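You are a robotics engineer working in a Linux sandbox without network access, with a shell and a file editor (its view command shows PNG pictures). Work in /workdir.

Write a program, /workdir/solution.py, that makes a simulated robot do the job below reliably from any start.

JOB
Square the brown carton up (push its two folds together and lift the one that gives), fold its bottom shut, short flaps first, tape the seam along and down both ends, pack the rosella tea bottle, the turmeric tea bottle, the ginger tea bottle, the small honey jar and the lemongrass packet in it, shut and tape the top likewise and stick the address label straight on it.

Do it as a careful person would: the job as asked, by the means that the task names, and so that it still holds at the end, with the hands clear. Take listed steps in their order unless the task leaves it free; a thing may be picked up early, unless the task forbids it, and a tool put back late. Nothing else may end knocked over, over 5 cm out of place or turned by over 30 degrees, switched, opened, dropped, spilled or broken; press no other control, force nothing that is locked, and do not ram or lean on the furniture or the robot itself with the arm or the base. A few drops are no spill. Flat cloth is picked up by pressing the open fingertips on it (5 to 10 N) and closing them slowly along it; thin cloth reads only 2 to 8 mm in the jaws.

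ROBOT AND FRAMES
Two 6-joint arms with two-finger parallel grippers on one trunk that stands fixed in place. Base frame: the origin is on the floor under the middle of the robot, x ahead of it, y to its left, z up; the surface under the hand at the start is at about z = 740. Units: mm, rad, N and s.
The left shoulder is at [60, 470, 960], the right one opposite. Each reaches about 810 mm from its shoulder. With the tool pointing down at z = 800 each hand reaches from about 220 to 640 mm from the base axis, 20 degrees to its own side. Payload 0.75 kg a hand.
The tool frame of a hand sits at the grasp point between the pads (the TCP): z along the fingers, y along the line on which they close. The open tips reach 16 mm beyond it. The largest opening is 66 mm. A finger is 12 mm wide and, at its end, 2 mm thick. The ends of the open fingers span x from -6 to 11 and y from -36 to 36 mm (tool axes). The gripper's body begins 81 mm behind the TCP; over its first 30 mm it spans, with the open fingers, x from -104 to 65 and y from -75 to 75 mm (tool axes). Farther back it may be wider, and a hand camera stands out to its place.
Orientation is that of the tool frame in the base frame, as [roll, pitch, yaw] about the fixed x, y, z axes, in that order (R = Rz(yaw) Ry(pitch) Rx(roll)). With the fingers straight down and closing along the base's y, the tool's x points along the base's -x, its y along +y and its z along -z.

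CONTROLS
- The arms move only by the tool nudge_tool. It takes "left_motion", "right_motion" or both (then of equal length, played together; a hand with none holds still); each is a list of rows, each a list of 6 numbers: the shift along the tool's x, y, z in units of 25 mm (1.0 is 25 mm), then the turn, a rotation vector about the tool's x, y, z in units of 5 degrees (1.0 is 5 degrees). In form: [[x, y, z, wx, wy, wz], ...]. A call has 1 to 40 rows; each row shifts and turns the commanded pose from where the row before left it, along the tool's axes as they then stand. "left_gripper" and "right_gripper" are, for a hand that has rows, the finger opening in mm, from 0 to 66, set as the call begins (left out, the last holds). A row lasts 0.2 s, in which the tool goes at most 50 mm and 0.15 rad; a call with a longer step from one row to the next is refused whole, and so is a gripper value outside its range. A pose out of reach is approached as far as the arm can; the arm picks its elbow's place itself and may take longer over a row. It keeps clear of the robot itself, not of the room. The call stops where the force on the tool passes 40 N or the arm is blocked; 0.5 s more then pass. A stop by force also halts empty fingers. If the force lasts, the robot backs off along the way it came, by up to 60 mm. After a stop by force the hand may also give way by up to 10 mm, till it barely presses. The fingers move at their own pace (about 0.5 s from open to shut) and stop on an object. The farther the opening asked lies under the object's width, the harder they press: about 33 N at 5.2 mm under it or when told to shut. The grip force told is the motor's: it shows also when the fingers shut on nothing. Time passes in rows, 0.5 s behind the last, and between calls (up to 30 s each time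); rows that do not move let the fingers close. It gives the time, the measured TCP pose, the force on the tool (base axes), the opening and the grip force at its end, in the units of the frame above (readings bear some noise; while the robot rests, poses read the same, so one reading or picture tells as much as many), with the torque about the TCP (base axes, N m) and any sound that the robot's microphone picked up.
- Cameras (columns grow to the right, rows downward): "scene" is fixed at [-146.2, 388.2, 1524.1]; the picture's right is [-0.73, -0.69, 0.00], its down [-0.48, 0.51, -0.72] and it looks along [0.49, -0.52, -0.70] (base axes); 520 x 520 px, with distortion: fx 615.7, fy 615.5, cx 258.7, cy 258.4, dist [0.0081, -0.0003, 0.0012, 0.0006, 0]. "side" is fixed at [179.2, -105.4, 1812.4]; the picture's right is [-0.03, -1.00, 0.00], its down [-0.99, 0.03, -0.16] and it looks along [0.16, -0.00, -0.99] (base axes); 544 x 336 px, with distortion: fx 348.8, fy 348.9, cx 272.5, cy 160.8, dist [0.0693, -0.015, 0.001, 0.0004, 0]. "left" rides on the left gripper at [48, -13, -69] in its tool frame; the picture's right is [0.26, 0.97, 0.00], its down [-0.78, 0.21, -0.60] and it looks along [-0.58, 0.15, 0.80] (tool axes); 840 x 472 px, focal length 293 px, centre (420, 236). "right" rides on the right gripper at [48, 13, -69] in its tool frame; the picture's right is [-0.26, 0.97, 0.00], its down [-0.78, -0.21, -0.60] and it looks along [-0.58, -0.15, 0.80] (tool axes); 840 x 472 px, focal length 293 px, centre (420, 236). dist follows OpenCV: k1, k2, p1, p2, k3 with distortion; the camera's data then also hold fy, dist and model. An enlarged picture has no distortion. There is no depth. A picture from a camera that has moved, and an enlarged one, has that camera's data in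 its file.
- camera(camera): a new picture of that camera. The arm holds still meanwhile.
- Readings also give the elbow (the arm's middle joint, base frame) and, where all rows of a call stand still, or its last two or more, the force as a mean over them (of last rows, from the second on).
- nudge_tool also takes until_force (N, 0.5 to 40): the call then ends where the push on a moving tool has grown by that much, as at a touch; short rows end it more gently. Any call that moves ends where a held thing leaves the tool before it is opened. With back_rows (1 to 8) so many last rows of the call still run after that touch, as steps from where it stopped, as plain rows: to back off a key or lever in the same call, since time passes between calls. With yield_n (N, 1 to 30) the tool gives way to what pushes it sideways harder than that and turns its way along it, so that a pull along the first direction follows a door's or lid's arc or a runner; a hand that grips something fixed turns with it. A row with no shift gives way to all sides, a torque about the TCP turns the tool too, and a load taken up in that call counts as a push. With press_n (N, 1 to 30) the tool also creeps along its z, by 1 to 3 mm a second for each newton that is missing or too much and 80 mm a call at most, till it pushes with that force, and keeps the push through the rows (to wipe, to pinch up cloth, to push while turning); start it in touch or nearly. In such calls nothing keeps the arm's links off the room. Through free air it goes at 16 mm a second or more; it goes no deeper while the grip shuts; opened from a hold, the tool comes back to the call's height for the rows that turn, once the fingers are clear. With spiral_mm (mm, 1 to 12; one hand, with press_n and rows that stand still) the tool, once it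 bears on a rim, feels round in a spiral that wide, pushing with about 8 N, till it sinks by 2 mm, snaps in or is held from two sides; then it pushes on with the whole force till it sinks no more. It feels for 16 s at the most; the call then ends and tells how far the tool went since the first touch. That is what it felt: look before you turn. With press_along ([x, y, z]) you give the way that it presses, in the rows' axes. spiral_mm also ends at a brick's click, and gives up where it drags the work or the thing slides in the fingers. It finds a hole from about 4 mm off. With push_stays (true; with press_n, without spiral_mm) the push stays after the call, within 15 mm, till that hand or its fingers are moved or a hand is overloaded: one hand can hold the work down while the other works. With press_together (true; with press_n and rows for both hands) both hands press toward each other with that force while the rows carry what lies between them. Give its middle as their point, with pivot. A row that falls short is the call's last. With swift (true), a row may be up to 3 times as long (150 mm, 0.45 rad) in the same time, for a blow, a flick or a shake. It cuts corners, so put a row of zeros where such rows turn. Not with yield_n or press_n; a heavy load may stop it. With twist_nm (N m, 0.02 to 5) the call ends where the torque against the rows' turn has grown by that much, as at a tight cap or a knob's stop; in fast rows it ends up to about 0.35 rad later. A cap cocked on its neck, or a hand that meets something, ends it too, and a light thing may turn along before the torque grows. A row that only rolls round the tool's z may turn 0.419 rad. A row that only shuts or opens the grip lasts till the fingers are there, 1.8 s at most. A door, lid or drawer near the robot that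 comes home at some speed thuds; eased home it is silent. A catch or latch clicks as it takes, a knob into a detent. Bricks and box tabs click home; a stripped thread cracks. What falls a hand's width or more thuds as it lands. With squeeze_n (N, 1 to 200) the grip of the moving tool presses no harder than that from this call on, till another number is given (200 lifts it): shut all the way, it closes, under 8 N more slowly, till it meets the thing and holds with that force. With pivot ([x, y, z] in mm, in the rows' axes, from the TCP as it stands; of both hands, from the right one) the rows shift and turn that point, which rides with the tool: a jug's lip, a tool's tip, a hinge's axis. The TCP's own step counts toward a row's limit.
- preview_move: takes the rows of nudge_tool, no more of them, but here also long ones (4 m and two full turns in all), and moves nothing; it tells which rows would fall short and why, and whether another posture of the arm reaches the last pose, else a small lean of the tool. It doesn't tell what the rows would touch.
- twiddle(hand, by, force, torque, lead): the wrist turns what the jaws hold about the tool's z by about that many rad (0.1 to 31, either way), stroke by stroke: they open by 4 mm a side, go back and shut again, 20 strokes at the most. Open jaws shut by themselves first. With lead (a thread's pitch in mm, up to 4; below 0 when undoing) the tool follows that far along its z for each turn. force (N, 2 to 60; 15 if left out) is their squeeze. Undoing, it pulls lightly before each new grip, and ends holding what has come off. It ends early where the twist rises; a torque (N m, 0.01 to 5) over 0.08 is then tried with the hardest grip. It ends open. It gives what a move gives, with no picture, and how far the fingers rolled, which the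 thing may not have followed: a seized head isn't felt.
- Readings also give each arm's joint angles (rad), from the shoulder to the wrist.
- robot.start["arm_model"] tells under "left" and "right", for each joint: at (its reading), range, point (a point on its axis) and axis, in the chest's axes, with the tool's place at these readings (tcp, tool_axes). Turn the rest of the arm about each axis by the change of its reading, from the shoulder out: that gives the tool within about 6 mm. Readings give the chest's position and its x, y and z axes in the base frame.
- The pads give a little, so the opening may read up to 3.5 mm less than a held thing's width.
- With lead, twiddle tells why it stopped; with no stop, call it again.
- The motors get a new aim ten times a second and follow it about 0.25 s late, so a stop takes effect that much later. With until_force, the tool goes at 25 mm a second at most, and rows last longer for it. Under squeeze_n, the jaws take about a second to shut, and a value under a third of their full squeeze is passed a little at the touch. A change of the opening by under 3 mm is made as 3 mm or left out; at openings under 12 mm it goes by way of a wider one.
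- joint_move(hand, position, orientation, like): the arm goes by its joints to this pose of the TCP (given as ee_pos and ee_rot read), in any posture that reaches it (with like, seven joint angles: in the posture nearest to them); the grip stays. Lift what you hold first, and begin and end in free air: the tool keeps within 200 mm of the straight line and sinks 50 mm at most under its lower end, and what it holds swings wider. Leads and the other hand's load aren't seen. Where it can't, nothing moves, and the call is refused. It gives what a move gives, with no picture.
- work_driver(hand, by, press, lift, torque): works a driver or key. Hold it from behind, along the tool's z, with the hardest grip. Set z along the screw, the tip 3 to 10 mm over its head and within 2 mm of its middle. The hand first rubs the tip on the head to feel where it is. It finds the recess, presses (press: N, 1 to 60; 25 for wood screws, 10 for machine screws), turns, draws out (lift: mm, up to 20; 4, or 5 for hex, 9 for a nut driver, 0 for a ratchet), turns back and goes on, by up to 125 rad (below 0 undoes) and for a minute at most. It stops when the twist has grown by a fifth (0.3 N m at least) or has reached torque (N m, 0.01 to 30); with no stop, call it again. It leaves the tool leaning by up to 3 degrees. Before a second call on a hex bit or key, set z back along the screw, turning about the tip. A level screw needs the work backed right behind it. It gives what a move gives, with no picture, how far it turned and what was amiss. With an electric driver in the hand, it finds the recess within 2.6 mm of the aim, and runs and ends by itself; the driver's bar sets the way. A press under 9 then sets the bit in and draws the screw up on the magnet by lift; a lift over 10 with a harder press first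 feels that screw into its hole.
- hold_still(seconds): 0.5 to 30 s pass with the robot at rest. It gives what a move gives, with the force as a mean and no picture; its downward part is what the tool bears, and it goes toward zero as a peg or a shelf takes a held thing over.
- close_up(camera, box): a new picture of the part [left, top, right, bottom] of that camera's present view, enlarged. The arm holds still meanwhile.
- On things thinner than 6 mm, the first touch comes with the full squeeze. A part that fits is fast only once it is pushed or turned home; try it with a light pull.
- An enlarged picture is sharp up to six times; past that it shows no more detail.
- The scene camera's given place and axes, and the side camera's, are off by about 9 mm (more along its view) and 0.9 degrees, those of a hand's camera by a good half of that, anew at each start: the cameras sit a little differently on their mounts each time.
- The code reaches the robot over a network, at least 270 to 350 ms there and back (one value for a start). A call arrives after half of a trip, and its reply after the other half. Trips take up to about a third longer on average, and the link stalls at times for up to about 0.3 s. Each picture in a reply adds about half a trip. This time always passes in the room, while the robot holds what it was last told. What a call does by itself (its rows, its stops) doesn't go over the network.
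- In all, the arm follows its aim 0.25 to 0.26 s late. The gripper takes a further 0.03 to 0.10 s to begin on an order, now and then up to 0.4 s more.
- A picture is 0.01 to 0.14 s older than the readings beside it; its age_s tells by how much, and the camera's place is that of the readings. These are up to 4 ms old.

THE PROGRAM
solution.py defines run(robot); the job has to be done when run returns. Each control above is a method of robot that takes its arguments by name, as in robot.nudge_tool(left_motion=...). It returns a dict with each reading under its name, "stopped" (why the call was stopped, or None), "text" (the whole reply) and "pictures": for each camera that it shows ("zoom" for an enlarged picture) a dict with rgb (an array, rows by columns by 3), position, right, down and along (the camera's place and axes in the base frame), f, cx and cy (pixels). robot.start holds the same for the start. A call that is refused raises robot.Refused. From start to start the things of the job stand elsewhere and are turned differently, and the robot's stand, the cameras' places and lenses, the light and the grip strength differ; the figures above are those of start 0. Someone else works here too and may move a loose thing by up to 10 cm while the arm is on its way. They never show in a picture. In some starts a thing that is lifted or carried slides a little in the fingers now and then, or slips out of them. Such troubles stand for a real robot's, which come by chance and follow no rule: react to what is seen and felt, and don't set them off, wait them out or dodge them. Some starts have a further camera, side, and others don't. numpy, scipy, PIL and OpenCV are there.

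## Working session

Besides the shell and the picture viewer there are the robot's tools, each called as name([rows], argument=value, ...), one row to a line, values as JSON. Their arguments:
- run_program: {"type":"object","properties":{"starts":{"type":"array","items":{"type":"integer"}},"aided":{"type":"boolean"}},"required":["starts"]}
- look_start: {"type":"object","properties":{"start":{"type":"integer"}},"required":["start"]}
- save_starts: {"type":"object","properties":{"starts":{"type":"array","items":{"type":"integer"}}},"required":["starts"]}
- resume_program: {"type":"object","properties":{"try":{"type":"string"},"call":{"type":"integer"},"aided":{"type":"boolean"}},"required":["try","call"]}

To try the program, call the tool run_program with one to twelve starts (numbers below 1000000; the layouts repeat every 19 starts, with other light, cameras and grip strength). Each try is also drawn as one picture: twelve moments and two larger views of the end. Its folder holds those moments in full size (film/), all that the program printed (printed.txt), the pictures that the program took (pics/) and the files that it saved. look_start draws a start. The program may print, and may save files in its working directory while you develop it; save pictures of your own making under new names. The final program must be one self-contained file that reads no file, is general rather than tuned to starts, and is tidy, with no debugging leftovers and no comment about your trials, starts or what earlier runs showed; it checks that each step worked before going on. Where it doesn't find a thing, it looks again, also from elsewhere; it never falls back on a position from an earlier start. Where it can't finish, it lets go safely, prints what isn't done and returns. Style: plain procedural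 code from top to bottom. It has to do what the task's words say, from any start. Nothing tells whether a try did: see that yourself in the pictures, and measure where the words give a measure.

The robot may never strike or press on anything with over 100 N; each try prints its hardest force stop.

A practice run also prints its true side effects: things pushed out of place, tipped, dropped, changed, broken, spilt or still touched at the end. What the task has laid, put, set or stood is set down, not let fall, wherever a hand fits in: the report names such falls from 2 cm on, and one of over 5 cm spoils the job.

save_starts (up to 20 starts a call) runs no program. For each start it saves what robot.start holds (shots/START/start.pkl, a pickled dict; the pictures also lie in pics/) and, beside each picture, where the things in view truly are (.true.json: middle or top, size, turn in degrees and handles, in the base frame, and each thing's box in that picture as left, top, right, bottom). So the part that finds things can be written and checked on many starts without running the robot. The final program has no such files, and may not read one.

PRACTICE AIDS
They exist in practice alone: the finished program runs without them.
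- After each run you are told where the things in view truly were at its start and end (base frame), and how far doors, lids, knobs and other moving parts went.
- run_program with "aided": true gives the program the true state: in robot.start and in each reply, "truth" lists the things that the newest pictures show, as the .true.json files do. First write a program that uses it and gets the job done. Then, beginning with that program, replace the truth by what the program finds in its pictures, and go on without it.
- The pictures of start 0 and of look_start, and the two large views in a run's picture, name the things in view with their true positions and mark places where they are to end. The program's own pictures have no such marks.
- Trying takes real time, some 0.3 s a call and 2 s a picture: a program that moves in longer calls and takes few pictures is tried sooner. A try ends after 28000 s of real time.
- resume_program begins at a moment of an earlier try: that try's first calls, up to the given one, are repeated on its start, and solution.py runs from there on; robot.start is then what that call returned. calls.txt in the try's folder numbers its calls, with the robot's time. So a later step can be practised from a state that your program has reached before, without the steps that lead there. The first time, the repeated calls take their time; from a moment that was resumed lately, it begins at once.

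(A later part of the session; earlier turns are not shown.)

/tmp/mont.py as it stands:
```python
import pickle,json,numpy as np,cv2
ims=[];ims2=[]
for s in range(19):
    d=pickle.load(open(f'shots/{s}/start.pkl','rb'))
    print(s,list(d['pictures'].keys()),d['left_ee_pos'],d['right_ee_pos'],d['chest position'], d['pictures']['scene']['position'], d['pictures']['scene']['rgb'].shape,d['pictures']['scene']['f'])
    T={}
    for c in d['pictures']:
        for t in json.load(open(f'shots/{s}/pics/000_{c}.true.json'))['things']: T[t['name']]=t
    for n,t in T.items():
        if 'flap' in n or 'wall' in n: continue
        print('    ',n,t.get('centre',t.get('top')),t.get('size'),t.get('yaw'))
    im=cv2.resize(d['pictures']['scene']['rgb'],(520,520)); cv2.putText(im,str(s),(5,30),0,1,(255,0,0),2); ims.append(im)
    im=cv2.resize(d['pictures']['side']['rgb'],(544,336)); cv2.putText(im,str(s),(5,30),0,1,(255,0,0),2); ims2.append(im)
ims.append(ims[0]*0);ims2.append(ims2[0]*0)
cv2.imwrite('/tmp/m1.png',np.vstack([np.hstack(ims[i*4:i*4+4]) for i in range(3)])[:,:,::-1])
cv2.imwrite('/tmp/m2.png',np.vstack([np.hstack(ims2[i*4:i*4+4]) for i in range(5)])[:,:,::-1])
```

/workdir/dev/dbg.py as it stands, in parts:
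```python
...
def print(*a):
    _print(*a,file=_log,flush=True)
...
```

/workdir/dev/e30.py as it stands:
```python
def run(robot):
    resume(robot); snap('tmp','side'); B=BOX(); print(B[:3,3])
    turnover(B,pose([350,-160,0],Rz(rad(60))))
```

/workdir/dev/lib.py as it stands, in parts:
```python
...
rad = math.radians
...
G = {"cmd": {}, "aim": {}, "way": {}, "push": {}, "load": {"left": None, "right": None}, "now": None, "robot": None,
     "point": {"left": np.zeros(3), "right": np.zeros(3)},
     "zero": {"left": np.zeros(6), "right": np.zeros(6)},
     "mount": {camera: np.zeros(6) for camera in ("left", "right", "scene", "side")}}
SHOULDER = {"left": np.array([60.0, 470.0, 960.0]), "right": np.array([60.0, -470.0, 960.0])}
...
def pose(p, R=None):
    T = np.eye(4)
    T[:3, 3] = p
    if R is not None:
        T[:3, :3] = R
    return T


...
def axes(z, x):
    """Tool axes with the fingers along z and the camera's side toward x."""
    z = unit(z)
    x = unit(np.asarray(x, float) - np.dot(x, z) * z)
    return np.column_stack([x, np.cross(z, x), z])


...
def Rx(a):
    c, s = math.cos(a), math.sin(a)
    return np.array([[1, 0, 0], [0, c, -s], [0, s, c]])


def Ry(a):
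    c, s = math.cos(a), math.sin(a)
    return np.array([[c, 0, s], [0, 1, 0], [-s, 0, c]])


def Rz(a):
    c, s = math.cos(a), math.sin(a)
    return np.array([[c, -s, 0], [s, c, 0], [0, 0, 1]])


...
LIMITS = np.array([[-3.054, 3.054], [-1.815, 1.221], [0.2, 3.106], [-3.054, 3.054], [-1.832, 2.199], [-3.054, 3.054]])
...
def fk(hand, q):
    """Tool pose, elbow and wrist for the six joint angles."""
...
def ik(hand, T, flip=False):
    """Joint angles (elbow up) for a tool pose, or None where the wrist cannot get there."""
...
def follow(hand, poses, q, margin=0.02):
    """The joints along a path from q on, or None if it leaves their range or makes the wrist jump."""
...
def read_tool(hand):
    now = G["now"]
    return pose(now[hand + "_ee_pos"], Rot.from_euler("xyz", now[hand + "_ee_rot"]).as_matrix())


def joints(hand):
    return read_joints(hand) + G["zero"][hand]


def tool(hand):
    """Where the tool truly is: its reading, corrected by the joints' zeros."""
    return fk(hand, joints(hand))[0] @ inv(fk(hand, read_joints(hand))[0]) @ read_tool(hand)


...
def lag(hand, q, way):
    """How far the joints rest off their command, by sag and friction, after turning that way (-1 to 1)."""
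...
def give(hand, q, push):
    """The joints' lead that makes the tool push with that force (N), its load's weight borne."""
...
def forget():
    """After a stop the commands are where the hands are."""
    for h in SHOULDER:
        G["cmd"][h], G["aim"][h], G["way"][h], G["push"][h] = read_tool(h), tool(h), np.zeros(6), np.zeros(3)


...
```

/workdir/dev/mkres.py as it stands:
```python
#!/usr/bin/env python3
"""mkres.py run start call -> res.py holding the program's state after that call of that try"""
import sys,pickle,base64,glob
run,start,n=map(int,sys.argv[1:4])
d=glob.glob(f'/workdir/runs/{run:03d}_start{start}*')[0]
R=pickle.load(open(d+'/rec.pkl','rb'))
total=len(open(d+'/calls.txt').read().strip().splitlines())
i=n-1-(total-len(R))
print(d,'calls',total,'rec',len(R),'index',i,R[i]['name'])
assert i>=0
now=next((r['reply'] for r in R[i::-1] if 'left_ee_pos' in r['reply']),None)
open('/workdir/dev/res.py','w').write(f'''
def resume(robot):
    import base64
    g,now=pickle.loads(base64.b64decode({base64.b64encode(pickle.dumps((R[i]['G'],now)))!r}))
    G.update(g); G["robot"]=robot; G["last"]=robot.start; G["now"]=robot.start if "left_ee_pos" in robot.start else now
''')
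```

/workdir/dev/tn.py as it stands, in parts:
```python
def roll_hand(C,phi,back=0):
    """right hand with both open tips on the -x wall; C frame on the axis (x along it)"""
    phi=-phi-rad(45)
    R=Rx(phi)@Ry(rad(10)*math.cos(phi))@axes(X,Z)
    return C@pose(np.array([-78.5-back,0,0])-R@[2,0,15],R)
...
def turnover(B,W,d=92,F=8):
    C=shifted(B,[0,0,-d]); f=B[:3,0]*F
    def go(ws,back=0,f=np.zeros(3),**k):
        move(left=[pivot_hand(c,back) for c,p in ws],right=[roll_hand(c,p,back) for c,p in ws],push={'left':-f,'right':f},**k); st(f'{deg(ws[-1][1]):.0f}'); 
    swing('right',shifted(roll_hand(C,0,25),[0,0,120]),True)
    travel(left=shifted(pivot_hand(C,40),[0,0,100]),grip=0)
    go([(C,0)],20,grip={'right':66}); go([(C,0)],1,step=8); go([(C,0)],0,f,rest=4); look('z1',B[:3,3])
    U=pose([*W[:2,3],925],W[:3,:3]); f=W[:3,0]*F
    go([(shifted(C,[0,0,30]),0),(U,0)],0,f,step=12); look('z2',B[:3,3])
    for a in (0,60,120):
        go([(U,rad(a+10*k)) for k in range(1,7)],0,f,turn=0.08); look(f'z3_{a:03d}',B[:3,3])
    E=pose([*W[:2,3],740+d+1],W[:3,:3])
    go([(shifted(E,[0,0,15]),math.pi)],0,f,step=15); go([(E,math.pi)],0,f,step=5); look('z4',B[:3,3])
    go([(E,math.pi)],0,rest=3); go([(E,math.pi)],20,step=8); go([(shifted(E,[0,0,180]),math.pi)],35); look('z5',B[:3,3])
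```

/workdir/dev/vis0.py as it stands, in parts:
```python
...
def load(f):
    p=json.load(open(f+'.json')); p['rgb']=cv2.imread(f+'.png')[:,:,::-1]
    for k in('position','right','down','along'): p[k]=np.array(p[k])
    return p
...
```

```bash
cd /workdir/dev; cat > t9.py <<'E'
from off import *
def roll_hand(C,phi,inc):
    R=Rx(phi)@Ry(rad(inc)*math.cos(phi))@axes(X,Z)
    return C@pose(np.array([-78.5,0,0])-R@[2,0,15],R)
for c,yaw in (((335,-126),58),((350,-160),60),((355,-165),66),((355,-165),72),((385,-165),66)):
  for start,way in ((-45,-1),(-25,-1),(135,-1),(180,-1),(-90,-1)):
      for flip in (0,1):
        P=[pose([*c,z],Rz(rad(yaw))) for z in [855,890,925]+[925]*18+[890,860,832]]
        ph=[0,0,0]+[rad(10*k) for k in range(1,19)]+[math.pi]*3
        Ts=[roll_hand(C,rad(start)+way*p,12) for C,p in zip(P,ph)]
        q=ik('right',Ts[0],flip); qs=follow('right',Ts,q,0.0)
        if qs is not None: print(c,yaw,start,way,flip,qs.min(0)[1:],qs.max(0)[1:],'margin %.2f'%min((qs-LIMITS[:,0]).min(),(LIMITS[:,1]-qs).min()))
E
python3 t9.py; cat t6.py | head -20
```

```text
(335, -126) 58 -45 -1 1 [ 0.03  2.73 -0.59 -1.8  -0.82] [ 0.75  2.84 -0.08 -1.08  2.36] margin 0.03
(335, -126) 58 -25 -1 1 [ 0.03  2.75 -0.59 -1.66 -0.48] [ 0.66  2.84 -0.1  -1.08  2.73] margin 0.17
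(350, -160) 60 -45 -1 1 [ 0.03  2.75 -0.9  -1.8  -0.94] [ 0.76  2.86 -0.42 -1.13  2.4 ] margin 0.03
(350, -160) 60 -25 -1 1 [ 0.03  2.76 -0.9  -1.66 -0.58] [ 0.67  2.86 -0.45 -1.13  2.8 ] margin 0.17
(350, -160) 60 135 -1 0 [ 0.05  2.74  2.25  1.15 -0.95] [0.77 2.86 2.72 1.8  2.4 ] margin 0.24
(355, -165) 66 -45 -1 1 [ 0.07  2.66 -1.15 -1.67 -0.98] [ 0.73  2.79 -0.73 -1.16  2.46] margin 0.16
(355, -165) 66 -25 -1 1 [ 0.07  2.66 -1.15 -1.54 -0.58] [ 0.64  2.79 -0.77 -1.16  2.88] margin 0.17
(355, -165) 66 135 -1 0 [ 0.09  2.67  2.    1.18 -0.98] [0.74 2.79 2.41 1.67 2.47] margin 0.31
(355, -165) 66 -90 -1 1 [ 0.07  2.6  -1.15 -1.73 -1.8 ] [ 0.82  2.79 -0.76 -1.17  1.64] margin 0.10
(355, -165) 72 -45 -1 1 [ 0.12  2.56 -1.32 -1.57 -0.94] [ 0.7   2.71 -0.95 -1.2   2.53] margin 0.26
(355, -165) 72 -25 -1 1 [ 0.12  2.56 -1.32 -1.5  -0.53] [ 0.62  2.71 -0.98 -1.2   2.96] margin 0.10
(355, -165) 72 135 -1 0 [ 0.14  2.57  1.83  1.21 -0.94] [0.71 2.71 2.19 1.57 2.54] margin 0.39
(355, -165) 72 -90 -1 1 [ 0.12  2.52 -1.32 -1.65 -1.73] [ 0.79  2.71 -0.99 -1.2   1.72] margin 0.19
(385, -165) 66 -45 -1 1 [ 0.13  2.56 -1.18 -1.58 -0.9 ] [ 0.69  2.69 -0.78 -1.15  2.52] margin 0.26
(385, -165) 66 -25 -1 1 [ 0.13  2.56 -1.18 -1.48 -0.51] [ 0.62  2.69 -0.81 -1.15  2.94] margin 0.12
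(385, -165) 66 135 -1 0 [ 0.15  2.57  1.97  1.16 -0.9 ] [0.71 2.69 2.36 1.58 2.52] margin 0.41
(385, -165) 66 -90 -1 1 [ 0.13  2.51 -1.18 -1.66 -1.7 ] [ 0.79  2.69 -0.82 -1.15  1.71] margin 0.17
from lib import *
def gunpose(B,y,z,psi,beta,grip):
    K=B@pose([0,y,z],Rx(-psi)@np.diag([1.,-1,-1]))
    return K@pose([0,33.5,-grip],Ry(beta)@Rz(math.pi))
W=[(-140,-50,(-15,0)),(-126,0,(-15,0,15)),(-114,12,(-15,0,15)),(0,12,(0,15)),(100,12,(0,15)),(126,0,(40,)),(126,-50,(45,60)),(126,-50,(28,)),(150,-30,(28,))]
def margin(T,n6=False):
    w=T[:3,3]-T[:3,2]*HAND-SHOULDER['right']; q=ik('right',T)
    if q is None: return -1,'r'
    m=np.r_[(605.9-np.linalg.norm(w))/200,np.minimum(q-LIMITS[:,0],LIMITS[:,1]-q)]
    return m.min(),'r012345'[m.argmin()]
for cx,cy in ((345,-100),(355,-150),(400,-100),(400,-150)):
  print(cx,cy)
  for beta,grip in ((30,215),(45,207),(60,200),(90,200)):
    s=''
    for yaw in range(0,360,15):
        m=min(max(margin(gunpose(pose([cx,cy,rim],Rz(rad(yaw))),y,z,rad(p),rad(beta),grip)) for p in ps) for rim in (947,878) for y,z,ps in W)
        if m[0]>0.05: s+=f' {yaw}:{m[0]:.2f}/{m[1]}'
    print('  ',beta,s)
```

```bash
cd /workdir/dev; sed -i 's/phi=-phi-rad(45)/phi=-phi-rad(30)/; s/Ry(rad(10)\*math.cos(phi))/Ry(rad(12)*math.cos(phi))/' tn.py; sed -i 's/pose(\[350,-160,0\],Rz(rad(60)))/pose([355,-160,0],Rz(rad(68)))/' e30.py; sed -i 's/go(\[(C,0)\],20,grip/go([(C,0)],12,grip/; s/roll_hand(C,0,25)/roll_hand(C,0,18)/' tn.py; ./build.sh common.py sq.py st.py fl.py gun.py tn.py res.py e30.py && ./dry.py 54 14 187
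```

```text
dry: calls 14 time 427 | last: z5 C=[ 293 -186  881] -32.1/90 bb=90.4 bt=-0.2 fb=90.3 ft=1.4 lb=91.1 lw=87.4 rb=92.3 rw=87.4
```

resume_program(try="054_start14", call=187, aided=true)

```text
start 14: the program ran to its end; ended at 431 s after 23 calls; force stops 0; side effects: none; picture: runs/057_start14/film.png
truly, at the start (base frame, mm): brown carton middle [363.0, -75.0, 742.0], turned -90.0 degrees; rosella tea bottle middle [421.0, 278.0, 795.0], turned 113.0 degrees; brown carton inside top [303.0, -75.0, 818.0], turned -90.0 degrees; turmeric tea bottle middle [247.0, 180.0, 795.0], turned -92.0 degrees; ginger tea bottle middle [251.0, 255.0, 795.0], turned -106.0 degrees; small honey jar middle [316.0, 140.0, 772.0], turned 88.0 degrees; lemongrass packet middle [334.0, 259.0, 770.0], turned 87.0 degrees; address label middle [478.0, 175.0, 815.0], turned -90.0 degrees; brown carton left wall middle [363.0, -40.0, 748.0], turned to 2.0 degrees (shut 90.0, open 0.0); brown carton left bottom flap middle [263.0, -40.0, 748.0], turned to 0.0 degrees (shut 90.0, open 0.0); brown carton front bottom flap middle [259.0, -75.0, 742.0], turned to 0.0 degrees (shut 90.0, open 0.0); brown carton left top flap middle [463.0, -40.0, 748.0], turned to 0.0 degrees (shut 90.0, open 0.0); brown carton front top flap middle [467.0, -75.0, 742.0], turned to 0.0 degrees (shut 90.0, open 0.0); brown carton back wall middle [363.0, -225.0, 751.0], turned to 178.0 degrees (shut 90.0, open 0.0); brown carton back bottom flap middle [259.0, -225.0, 751.0], turned to 0.0 degrees (shut 90.0, open 0.0); brown carton back top flap middle [467.0, -225.0, 751.0], turned to 0.0 degrees (shut 90.0, open 0.0)
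truly, at the end (base frame, mm): brown carton middle [329.0, -235.0, 807.0], turned 155.0 degrees; rosella tea bottle middle [421.0, 278.0, 795.0], turned 113.0 degrees; turmeric tea bottle middle [247.0, 180.0, 795.0], turned -92.0 degrees; ginger tea bottle middle [251.0, 255.0, 795.0], turned -106.0 degrees; small honey jar middle [316.0, 140.0, 772.0], turned 88.0 degrees; lemongrass packet middle [334.0, 259.0, 770.0], turned 87.0 degrees; address label middle [478.0, 175.0, 815.0], turned -90.0 degrees; brown carton front top flap middle [330.0, -235.0, 911.0], turned to 0.9 degrees (shut 90.0, open 0.0); brown carton back top flap middle [389.0, -94.0, 911.0], turned to 0.1 degrees (shut 90.0, open 0.0); brown carton right top flap middle [258.0, -117.0, 907.0], turned to 0.0 degrees (shut 90.0, open 0.0); brown carton left top flap middle [460.0, -212.0, 907.0], turned to -0.0 degrees (shut 90.0, open 0.0); brown carton back wall middle [389.0, -94.0, 807.0], turned to 92.6 degrees (shut 90.0, open 0.0); brown carton right wall middle [258.0, -117.0, 807.0], turned to 87.4 degrees (shut 90.0, open 0.0); brown carton left wall middle [460.0, -212.0, 807.0], turned to 87.4 degrees (shut 90.0, open 0.0); brown carton front bottom flap middle [346.0, -201.0, 742.0], turned to 90.2 degrees (shut 90.0, open 0.0); brown carton right bottom flap middle [293.0, -132.0, 746.0], turned to 90.0 degrees (shut 90.0, open 0.0)
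truly, parts that move: brown carton left wall turns from 90 (shut) to 0 (open) degrees: 2 at the start, 2 to 87.4 on the way, 87.4 at the end; brown carton left bottom flap turns from 90 (shut) to 0 (open) degrees: 0 at the start, 0 to 91.1 on the way, 90 at the end; brown carton front bottom flap turns from 90 (shut) to 0 (open) degrees: 0 at the start, 0 to 90.3 on the way, 90.2 at the end; brown carton left top flap turns from 90 (shut) to 0 (open) degrees: 0 at the start, 0 to 0 on the way, -0 at the end; brown carton front top flap turns from 90 (shut) to 0 (open) degrees: 0 at the start, 0 to 1.4 on the way, 0.9 at the end; brown carton back wall turns from 90 (shut) to 0 (open) degrees: 178 at the start, 92.6 to 178 on the way, 92.6 at the end; brown carton back bottom flap turns from 90 (shut) to 0 (open) degrees: 0 at the start, 0 to 90.4 on the way, 90.3 at the end; brown carton back top flap turns from 90 (shut) to 0 (open) degrees: 0 at the start, -0.2 to 0.1 on the way, 0.1 at the end
```

```bash
cd /workdir/dev; ./log | cut -c1-240 | sed 's/ bb=.*//'; ./mont.py -c 4 -w 400 'z*'
```

```text
## /workdir/runs/057_start14
[336.3 -124. 947.]
0 t=398 |l [385 -38 875] e=[0. 0. 0.] F=[1 -1 3] g=0 |r [278 -215 880] e=[0. 0. 0.] F=[-1 -1 5] g=66 STOP right hand out of reach, approached as far as the arm can <right hand out of reach, approached as far as the arm can: row 5 (row 5: th
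0 t=400 |l [383 -41 877] e=[0. 0. 0.] F=[-4 6 0] g=0 |r [278 -215 880] e=[0. 0. 0.] F=[0 -1 7] g=66 STOP right hand out of reach, approached as far as the arm can <right hand out of reach, approached as far as the arm can: row 1 (row 1: the
0 t=401 |l [374 -54 882] e=[0. 0. 0.] F=[-5 7 0] g=0 |r [278 -215 880] e=[0. 0. 0.] F=[-1 -2 5] g=66 STOP right hand out of reach, approached as far as the arm can <right hand out of reach, approached as far as the arm can: row 1 (row 1: th
z1 C=[286 -197 881] -31.1/90
0 t=404 |l [390 -76 963] e=[5.7 0.7 17.2] F=[5 8 -5] g=0 |r [319 -246 924] e=[-0.9 0.2 -1.9] F=[-5 -8 -8] g=66
z2 C=[322 -228 926] -19.1/86
60 t=410 |l [391 -75 964] e=[6.9 1.3 17.8] F=[5 9 -4] g=0 |r [321 -246 926] e=[-0.8 1.7 1.1] F=[-8 -8 3] g=66
z3_000 C=[322 -228 924] -23.1/90
120 t=414 |l [390 -76 967] e=[6.5 0.2 21.1] F=[4 8 -3] g=0 |r [321 -245 929] e=[-1.3 2. 0.1] F=[1 -9 -9] g=66
z3_060 C=[327 -227 920] 166.8/83
180 t=420 |l [390 -77 967] e=[5.7 -0.3 21.2] F=[5 8 -2] g=0 |r [321 -246 930] e=[2.9 -0.8 0.9] F=[-1 -9 1] g=66
z3_120 C=[335 -232 924] 160.8/84
180 t=422 |l [393 -78 884] e=[9.1 -1.6 15.6] F=[5 9 4] g=0 |r [317 -246 852] e=[-0.6 -0.3 0.4] F=[-6 -12 4] g=66
180 t=424 |l [394 -78 869] e=[10.4 -1.3 15.] F=[5 9 3] g=0 |r [318 -245 837] e=[0. -0. 0.3] F=[-5 -12 5] g=66
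z4 C=[332 -232 831] 159.8/86
180 t=426 |l [397 -76 867] e=[12.8 0.8 12.8] F=[2 1 1] g=0 |r [318 -245 838] e=[0. 0.4 0.7] F=[-2 -2 1] g=66
180 t=428 |l [395 -62 870] e=[3.9 -4.4 15.7] F=[7 -10 -4] g=0 |r [313 -261 838] e=[2.7 2.6 1.3] F=[3 2 2] g=66
180 t=430 |l [395 -43 1050] e=[-1.7 1. 16.2] F=[2 -2 -5] g=0 |r [305 -278 1017] e=[0.2 -0.2 0.4] F=[1 0 -5] g=66
z5 C=[334 -236 807] 155.8/90 bt=0.1 fb=90.2 ft=0.9 lw=87.4 rb=90 rw=87.4
['/workdir/runs/057_start14'] 7
```

View /tmp/a.png

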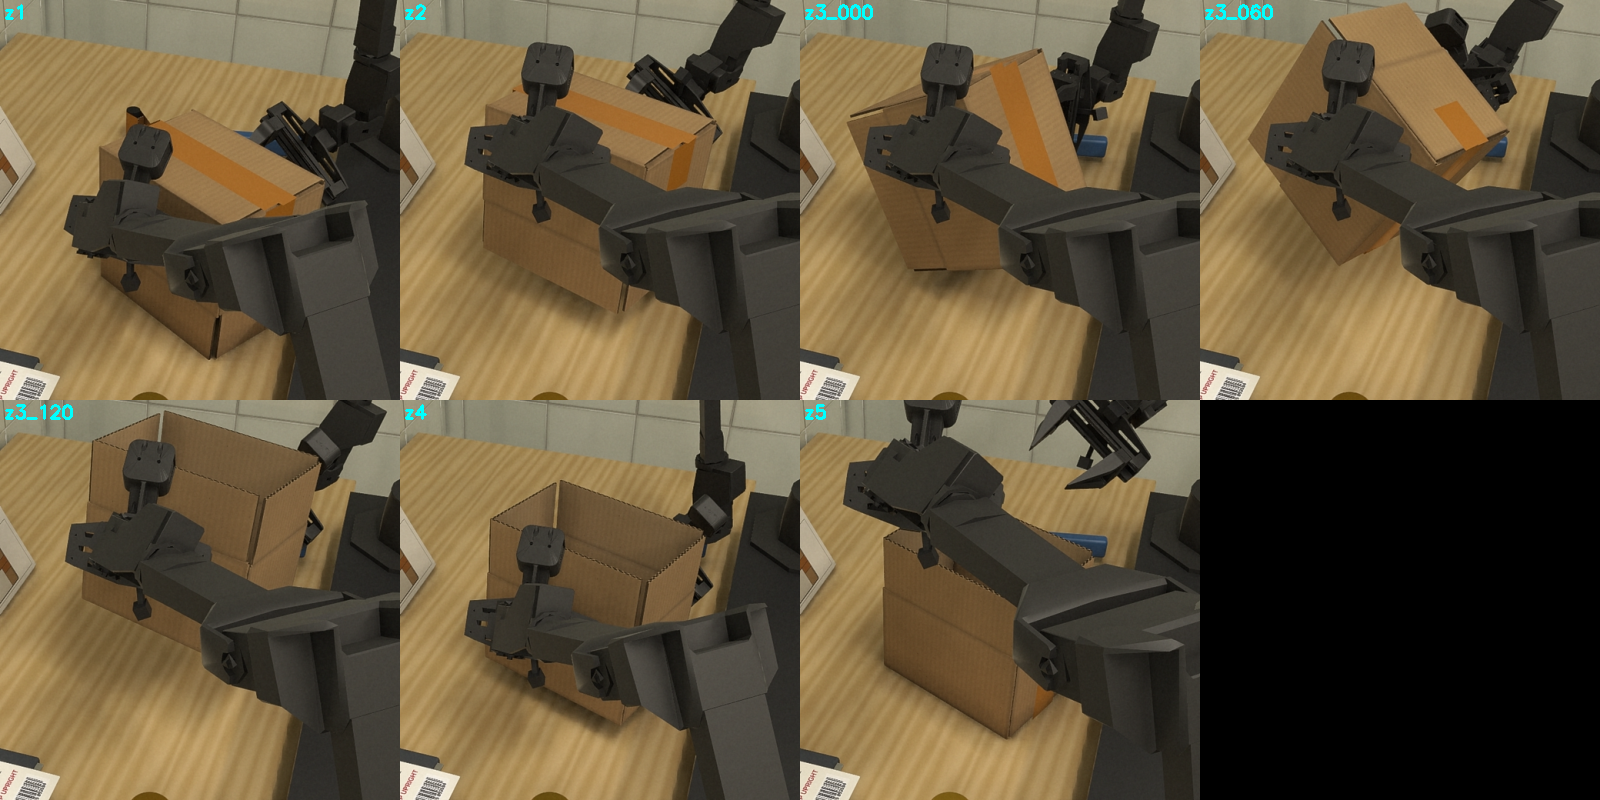

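```bash
cd /workdir/dev
python3 - <<'E'
import pickle
for x in pickle.load(open(f'../runs/057_start14/rec.pkl','rb')):
    for k,v in x['reply'].items():
        if 'out of reach' in k: print(v, x['reply']['right_joint angles'])
import re
s=open('lib.py').read()
s=s.replace('''    """After a stop the commands are where the hands are."""
    for h in SHOULDER:
        G["cmd"][h], G["aim"][h], G["way"][h], G["push"][h] = read_tool(h), tool(h), np.zeros(6), np.zeros(3)''','''    """After a stop the commands are those under which the hands rest where they are."""
    for h in SHOULDER:
        q, still = joints(h), np.zeros(6)
        G["cmd"][h] = fk(h, q - lag(h, q, still) + give(h, q, np.zeros(3)) - G["zero"][h])[0]
        G["aim"][h], G["way"][h], G["push"][h] = tool(h), still, np.zeros(3)''')
open('lib.py','w').write(s)
E
./mkres.py 57 14 210; ./mont.py -c 3 -w 560 -r 33 -s 14 r03 r07 l03 l07 l11 l13
```

```text
row 5 (row 5: the arm would meet the robot's body; short by 24.0 mm and 0.0 rad) [0.785, 0.419, 0.0, 2.847, -0.129, -1.508, 2.562]
row 1 (row 1: the arm would meet the robot's body; short by 6.0 mm and 0.0 rad) [0.785, 0.419, 0.0, 2.847, -0.129, -1.51, 2.562]
row 1 (row 1: the arm would meet the robot's body; short by 13.0 mm and 0.017 rad) [0.785, 0.419, 0.0, 2.847, -0.129, -1.51, 2.562]
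/workdir/runs/057_start14 calls 210 rec 23 index 22 close_up
['/workdir/runs/033_start14'] 6
```

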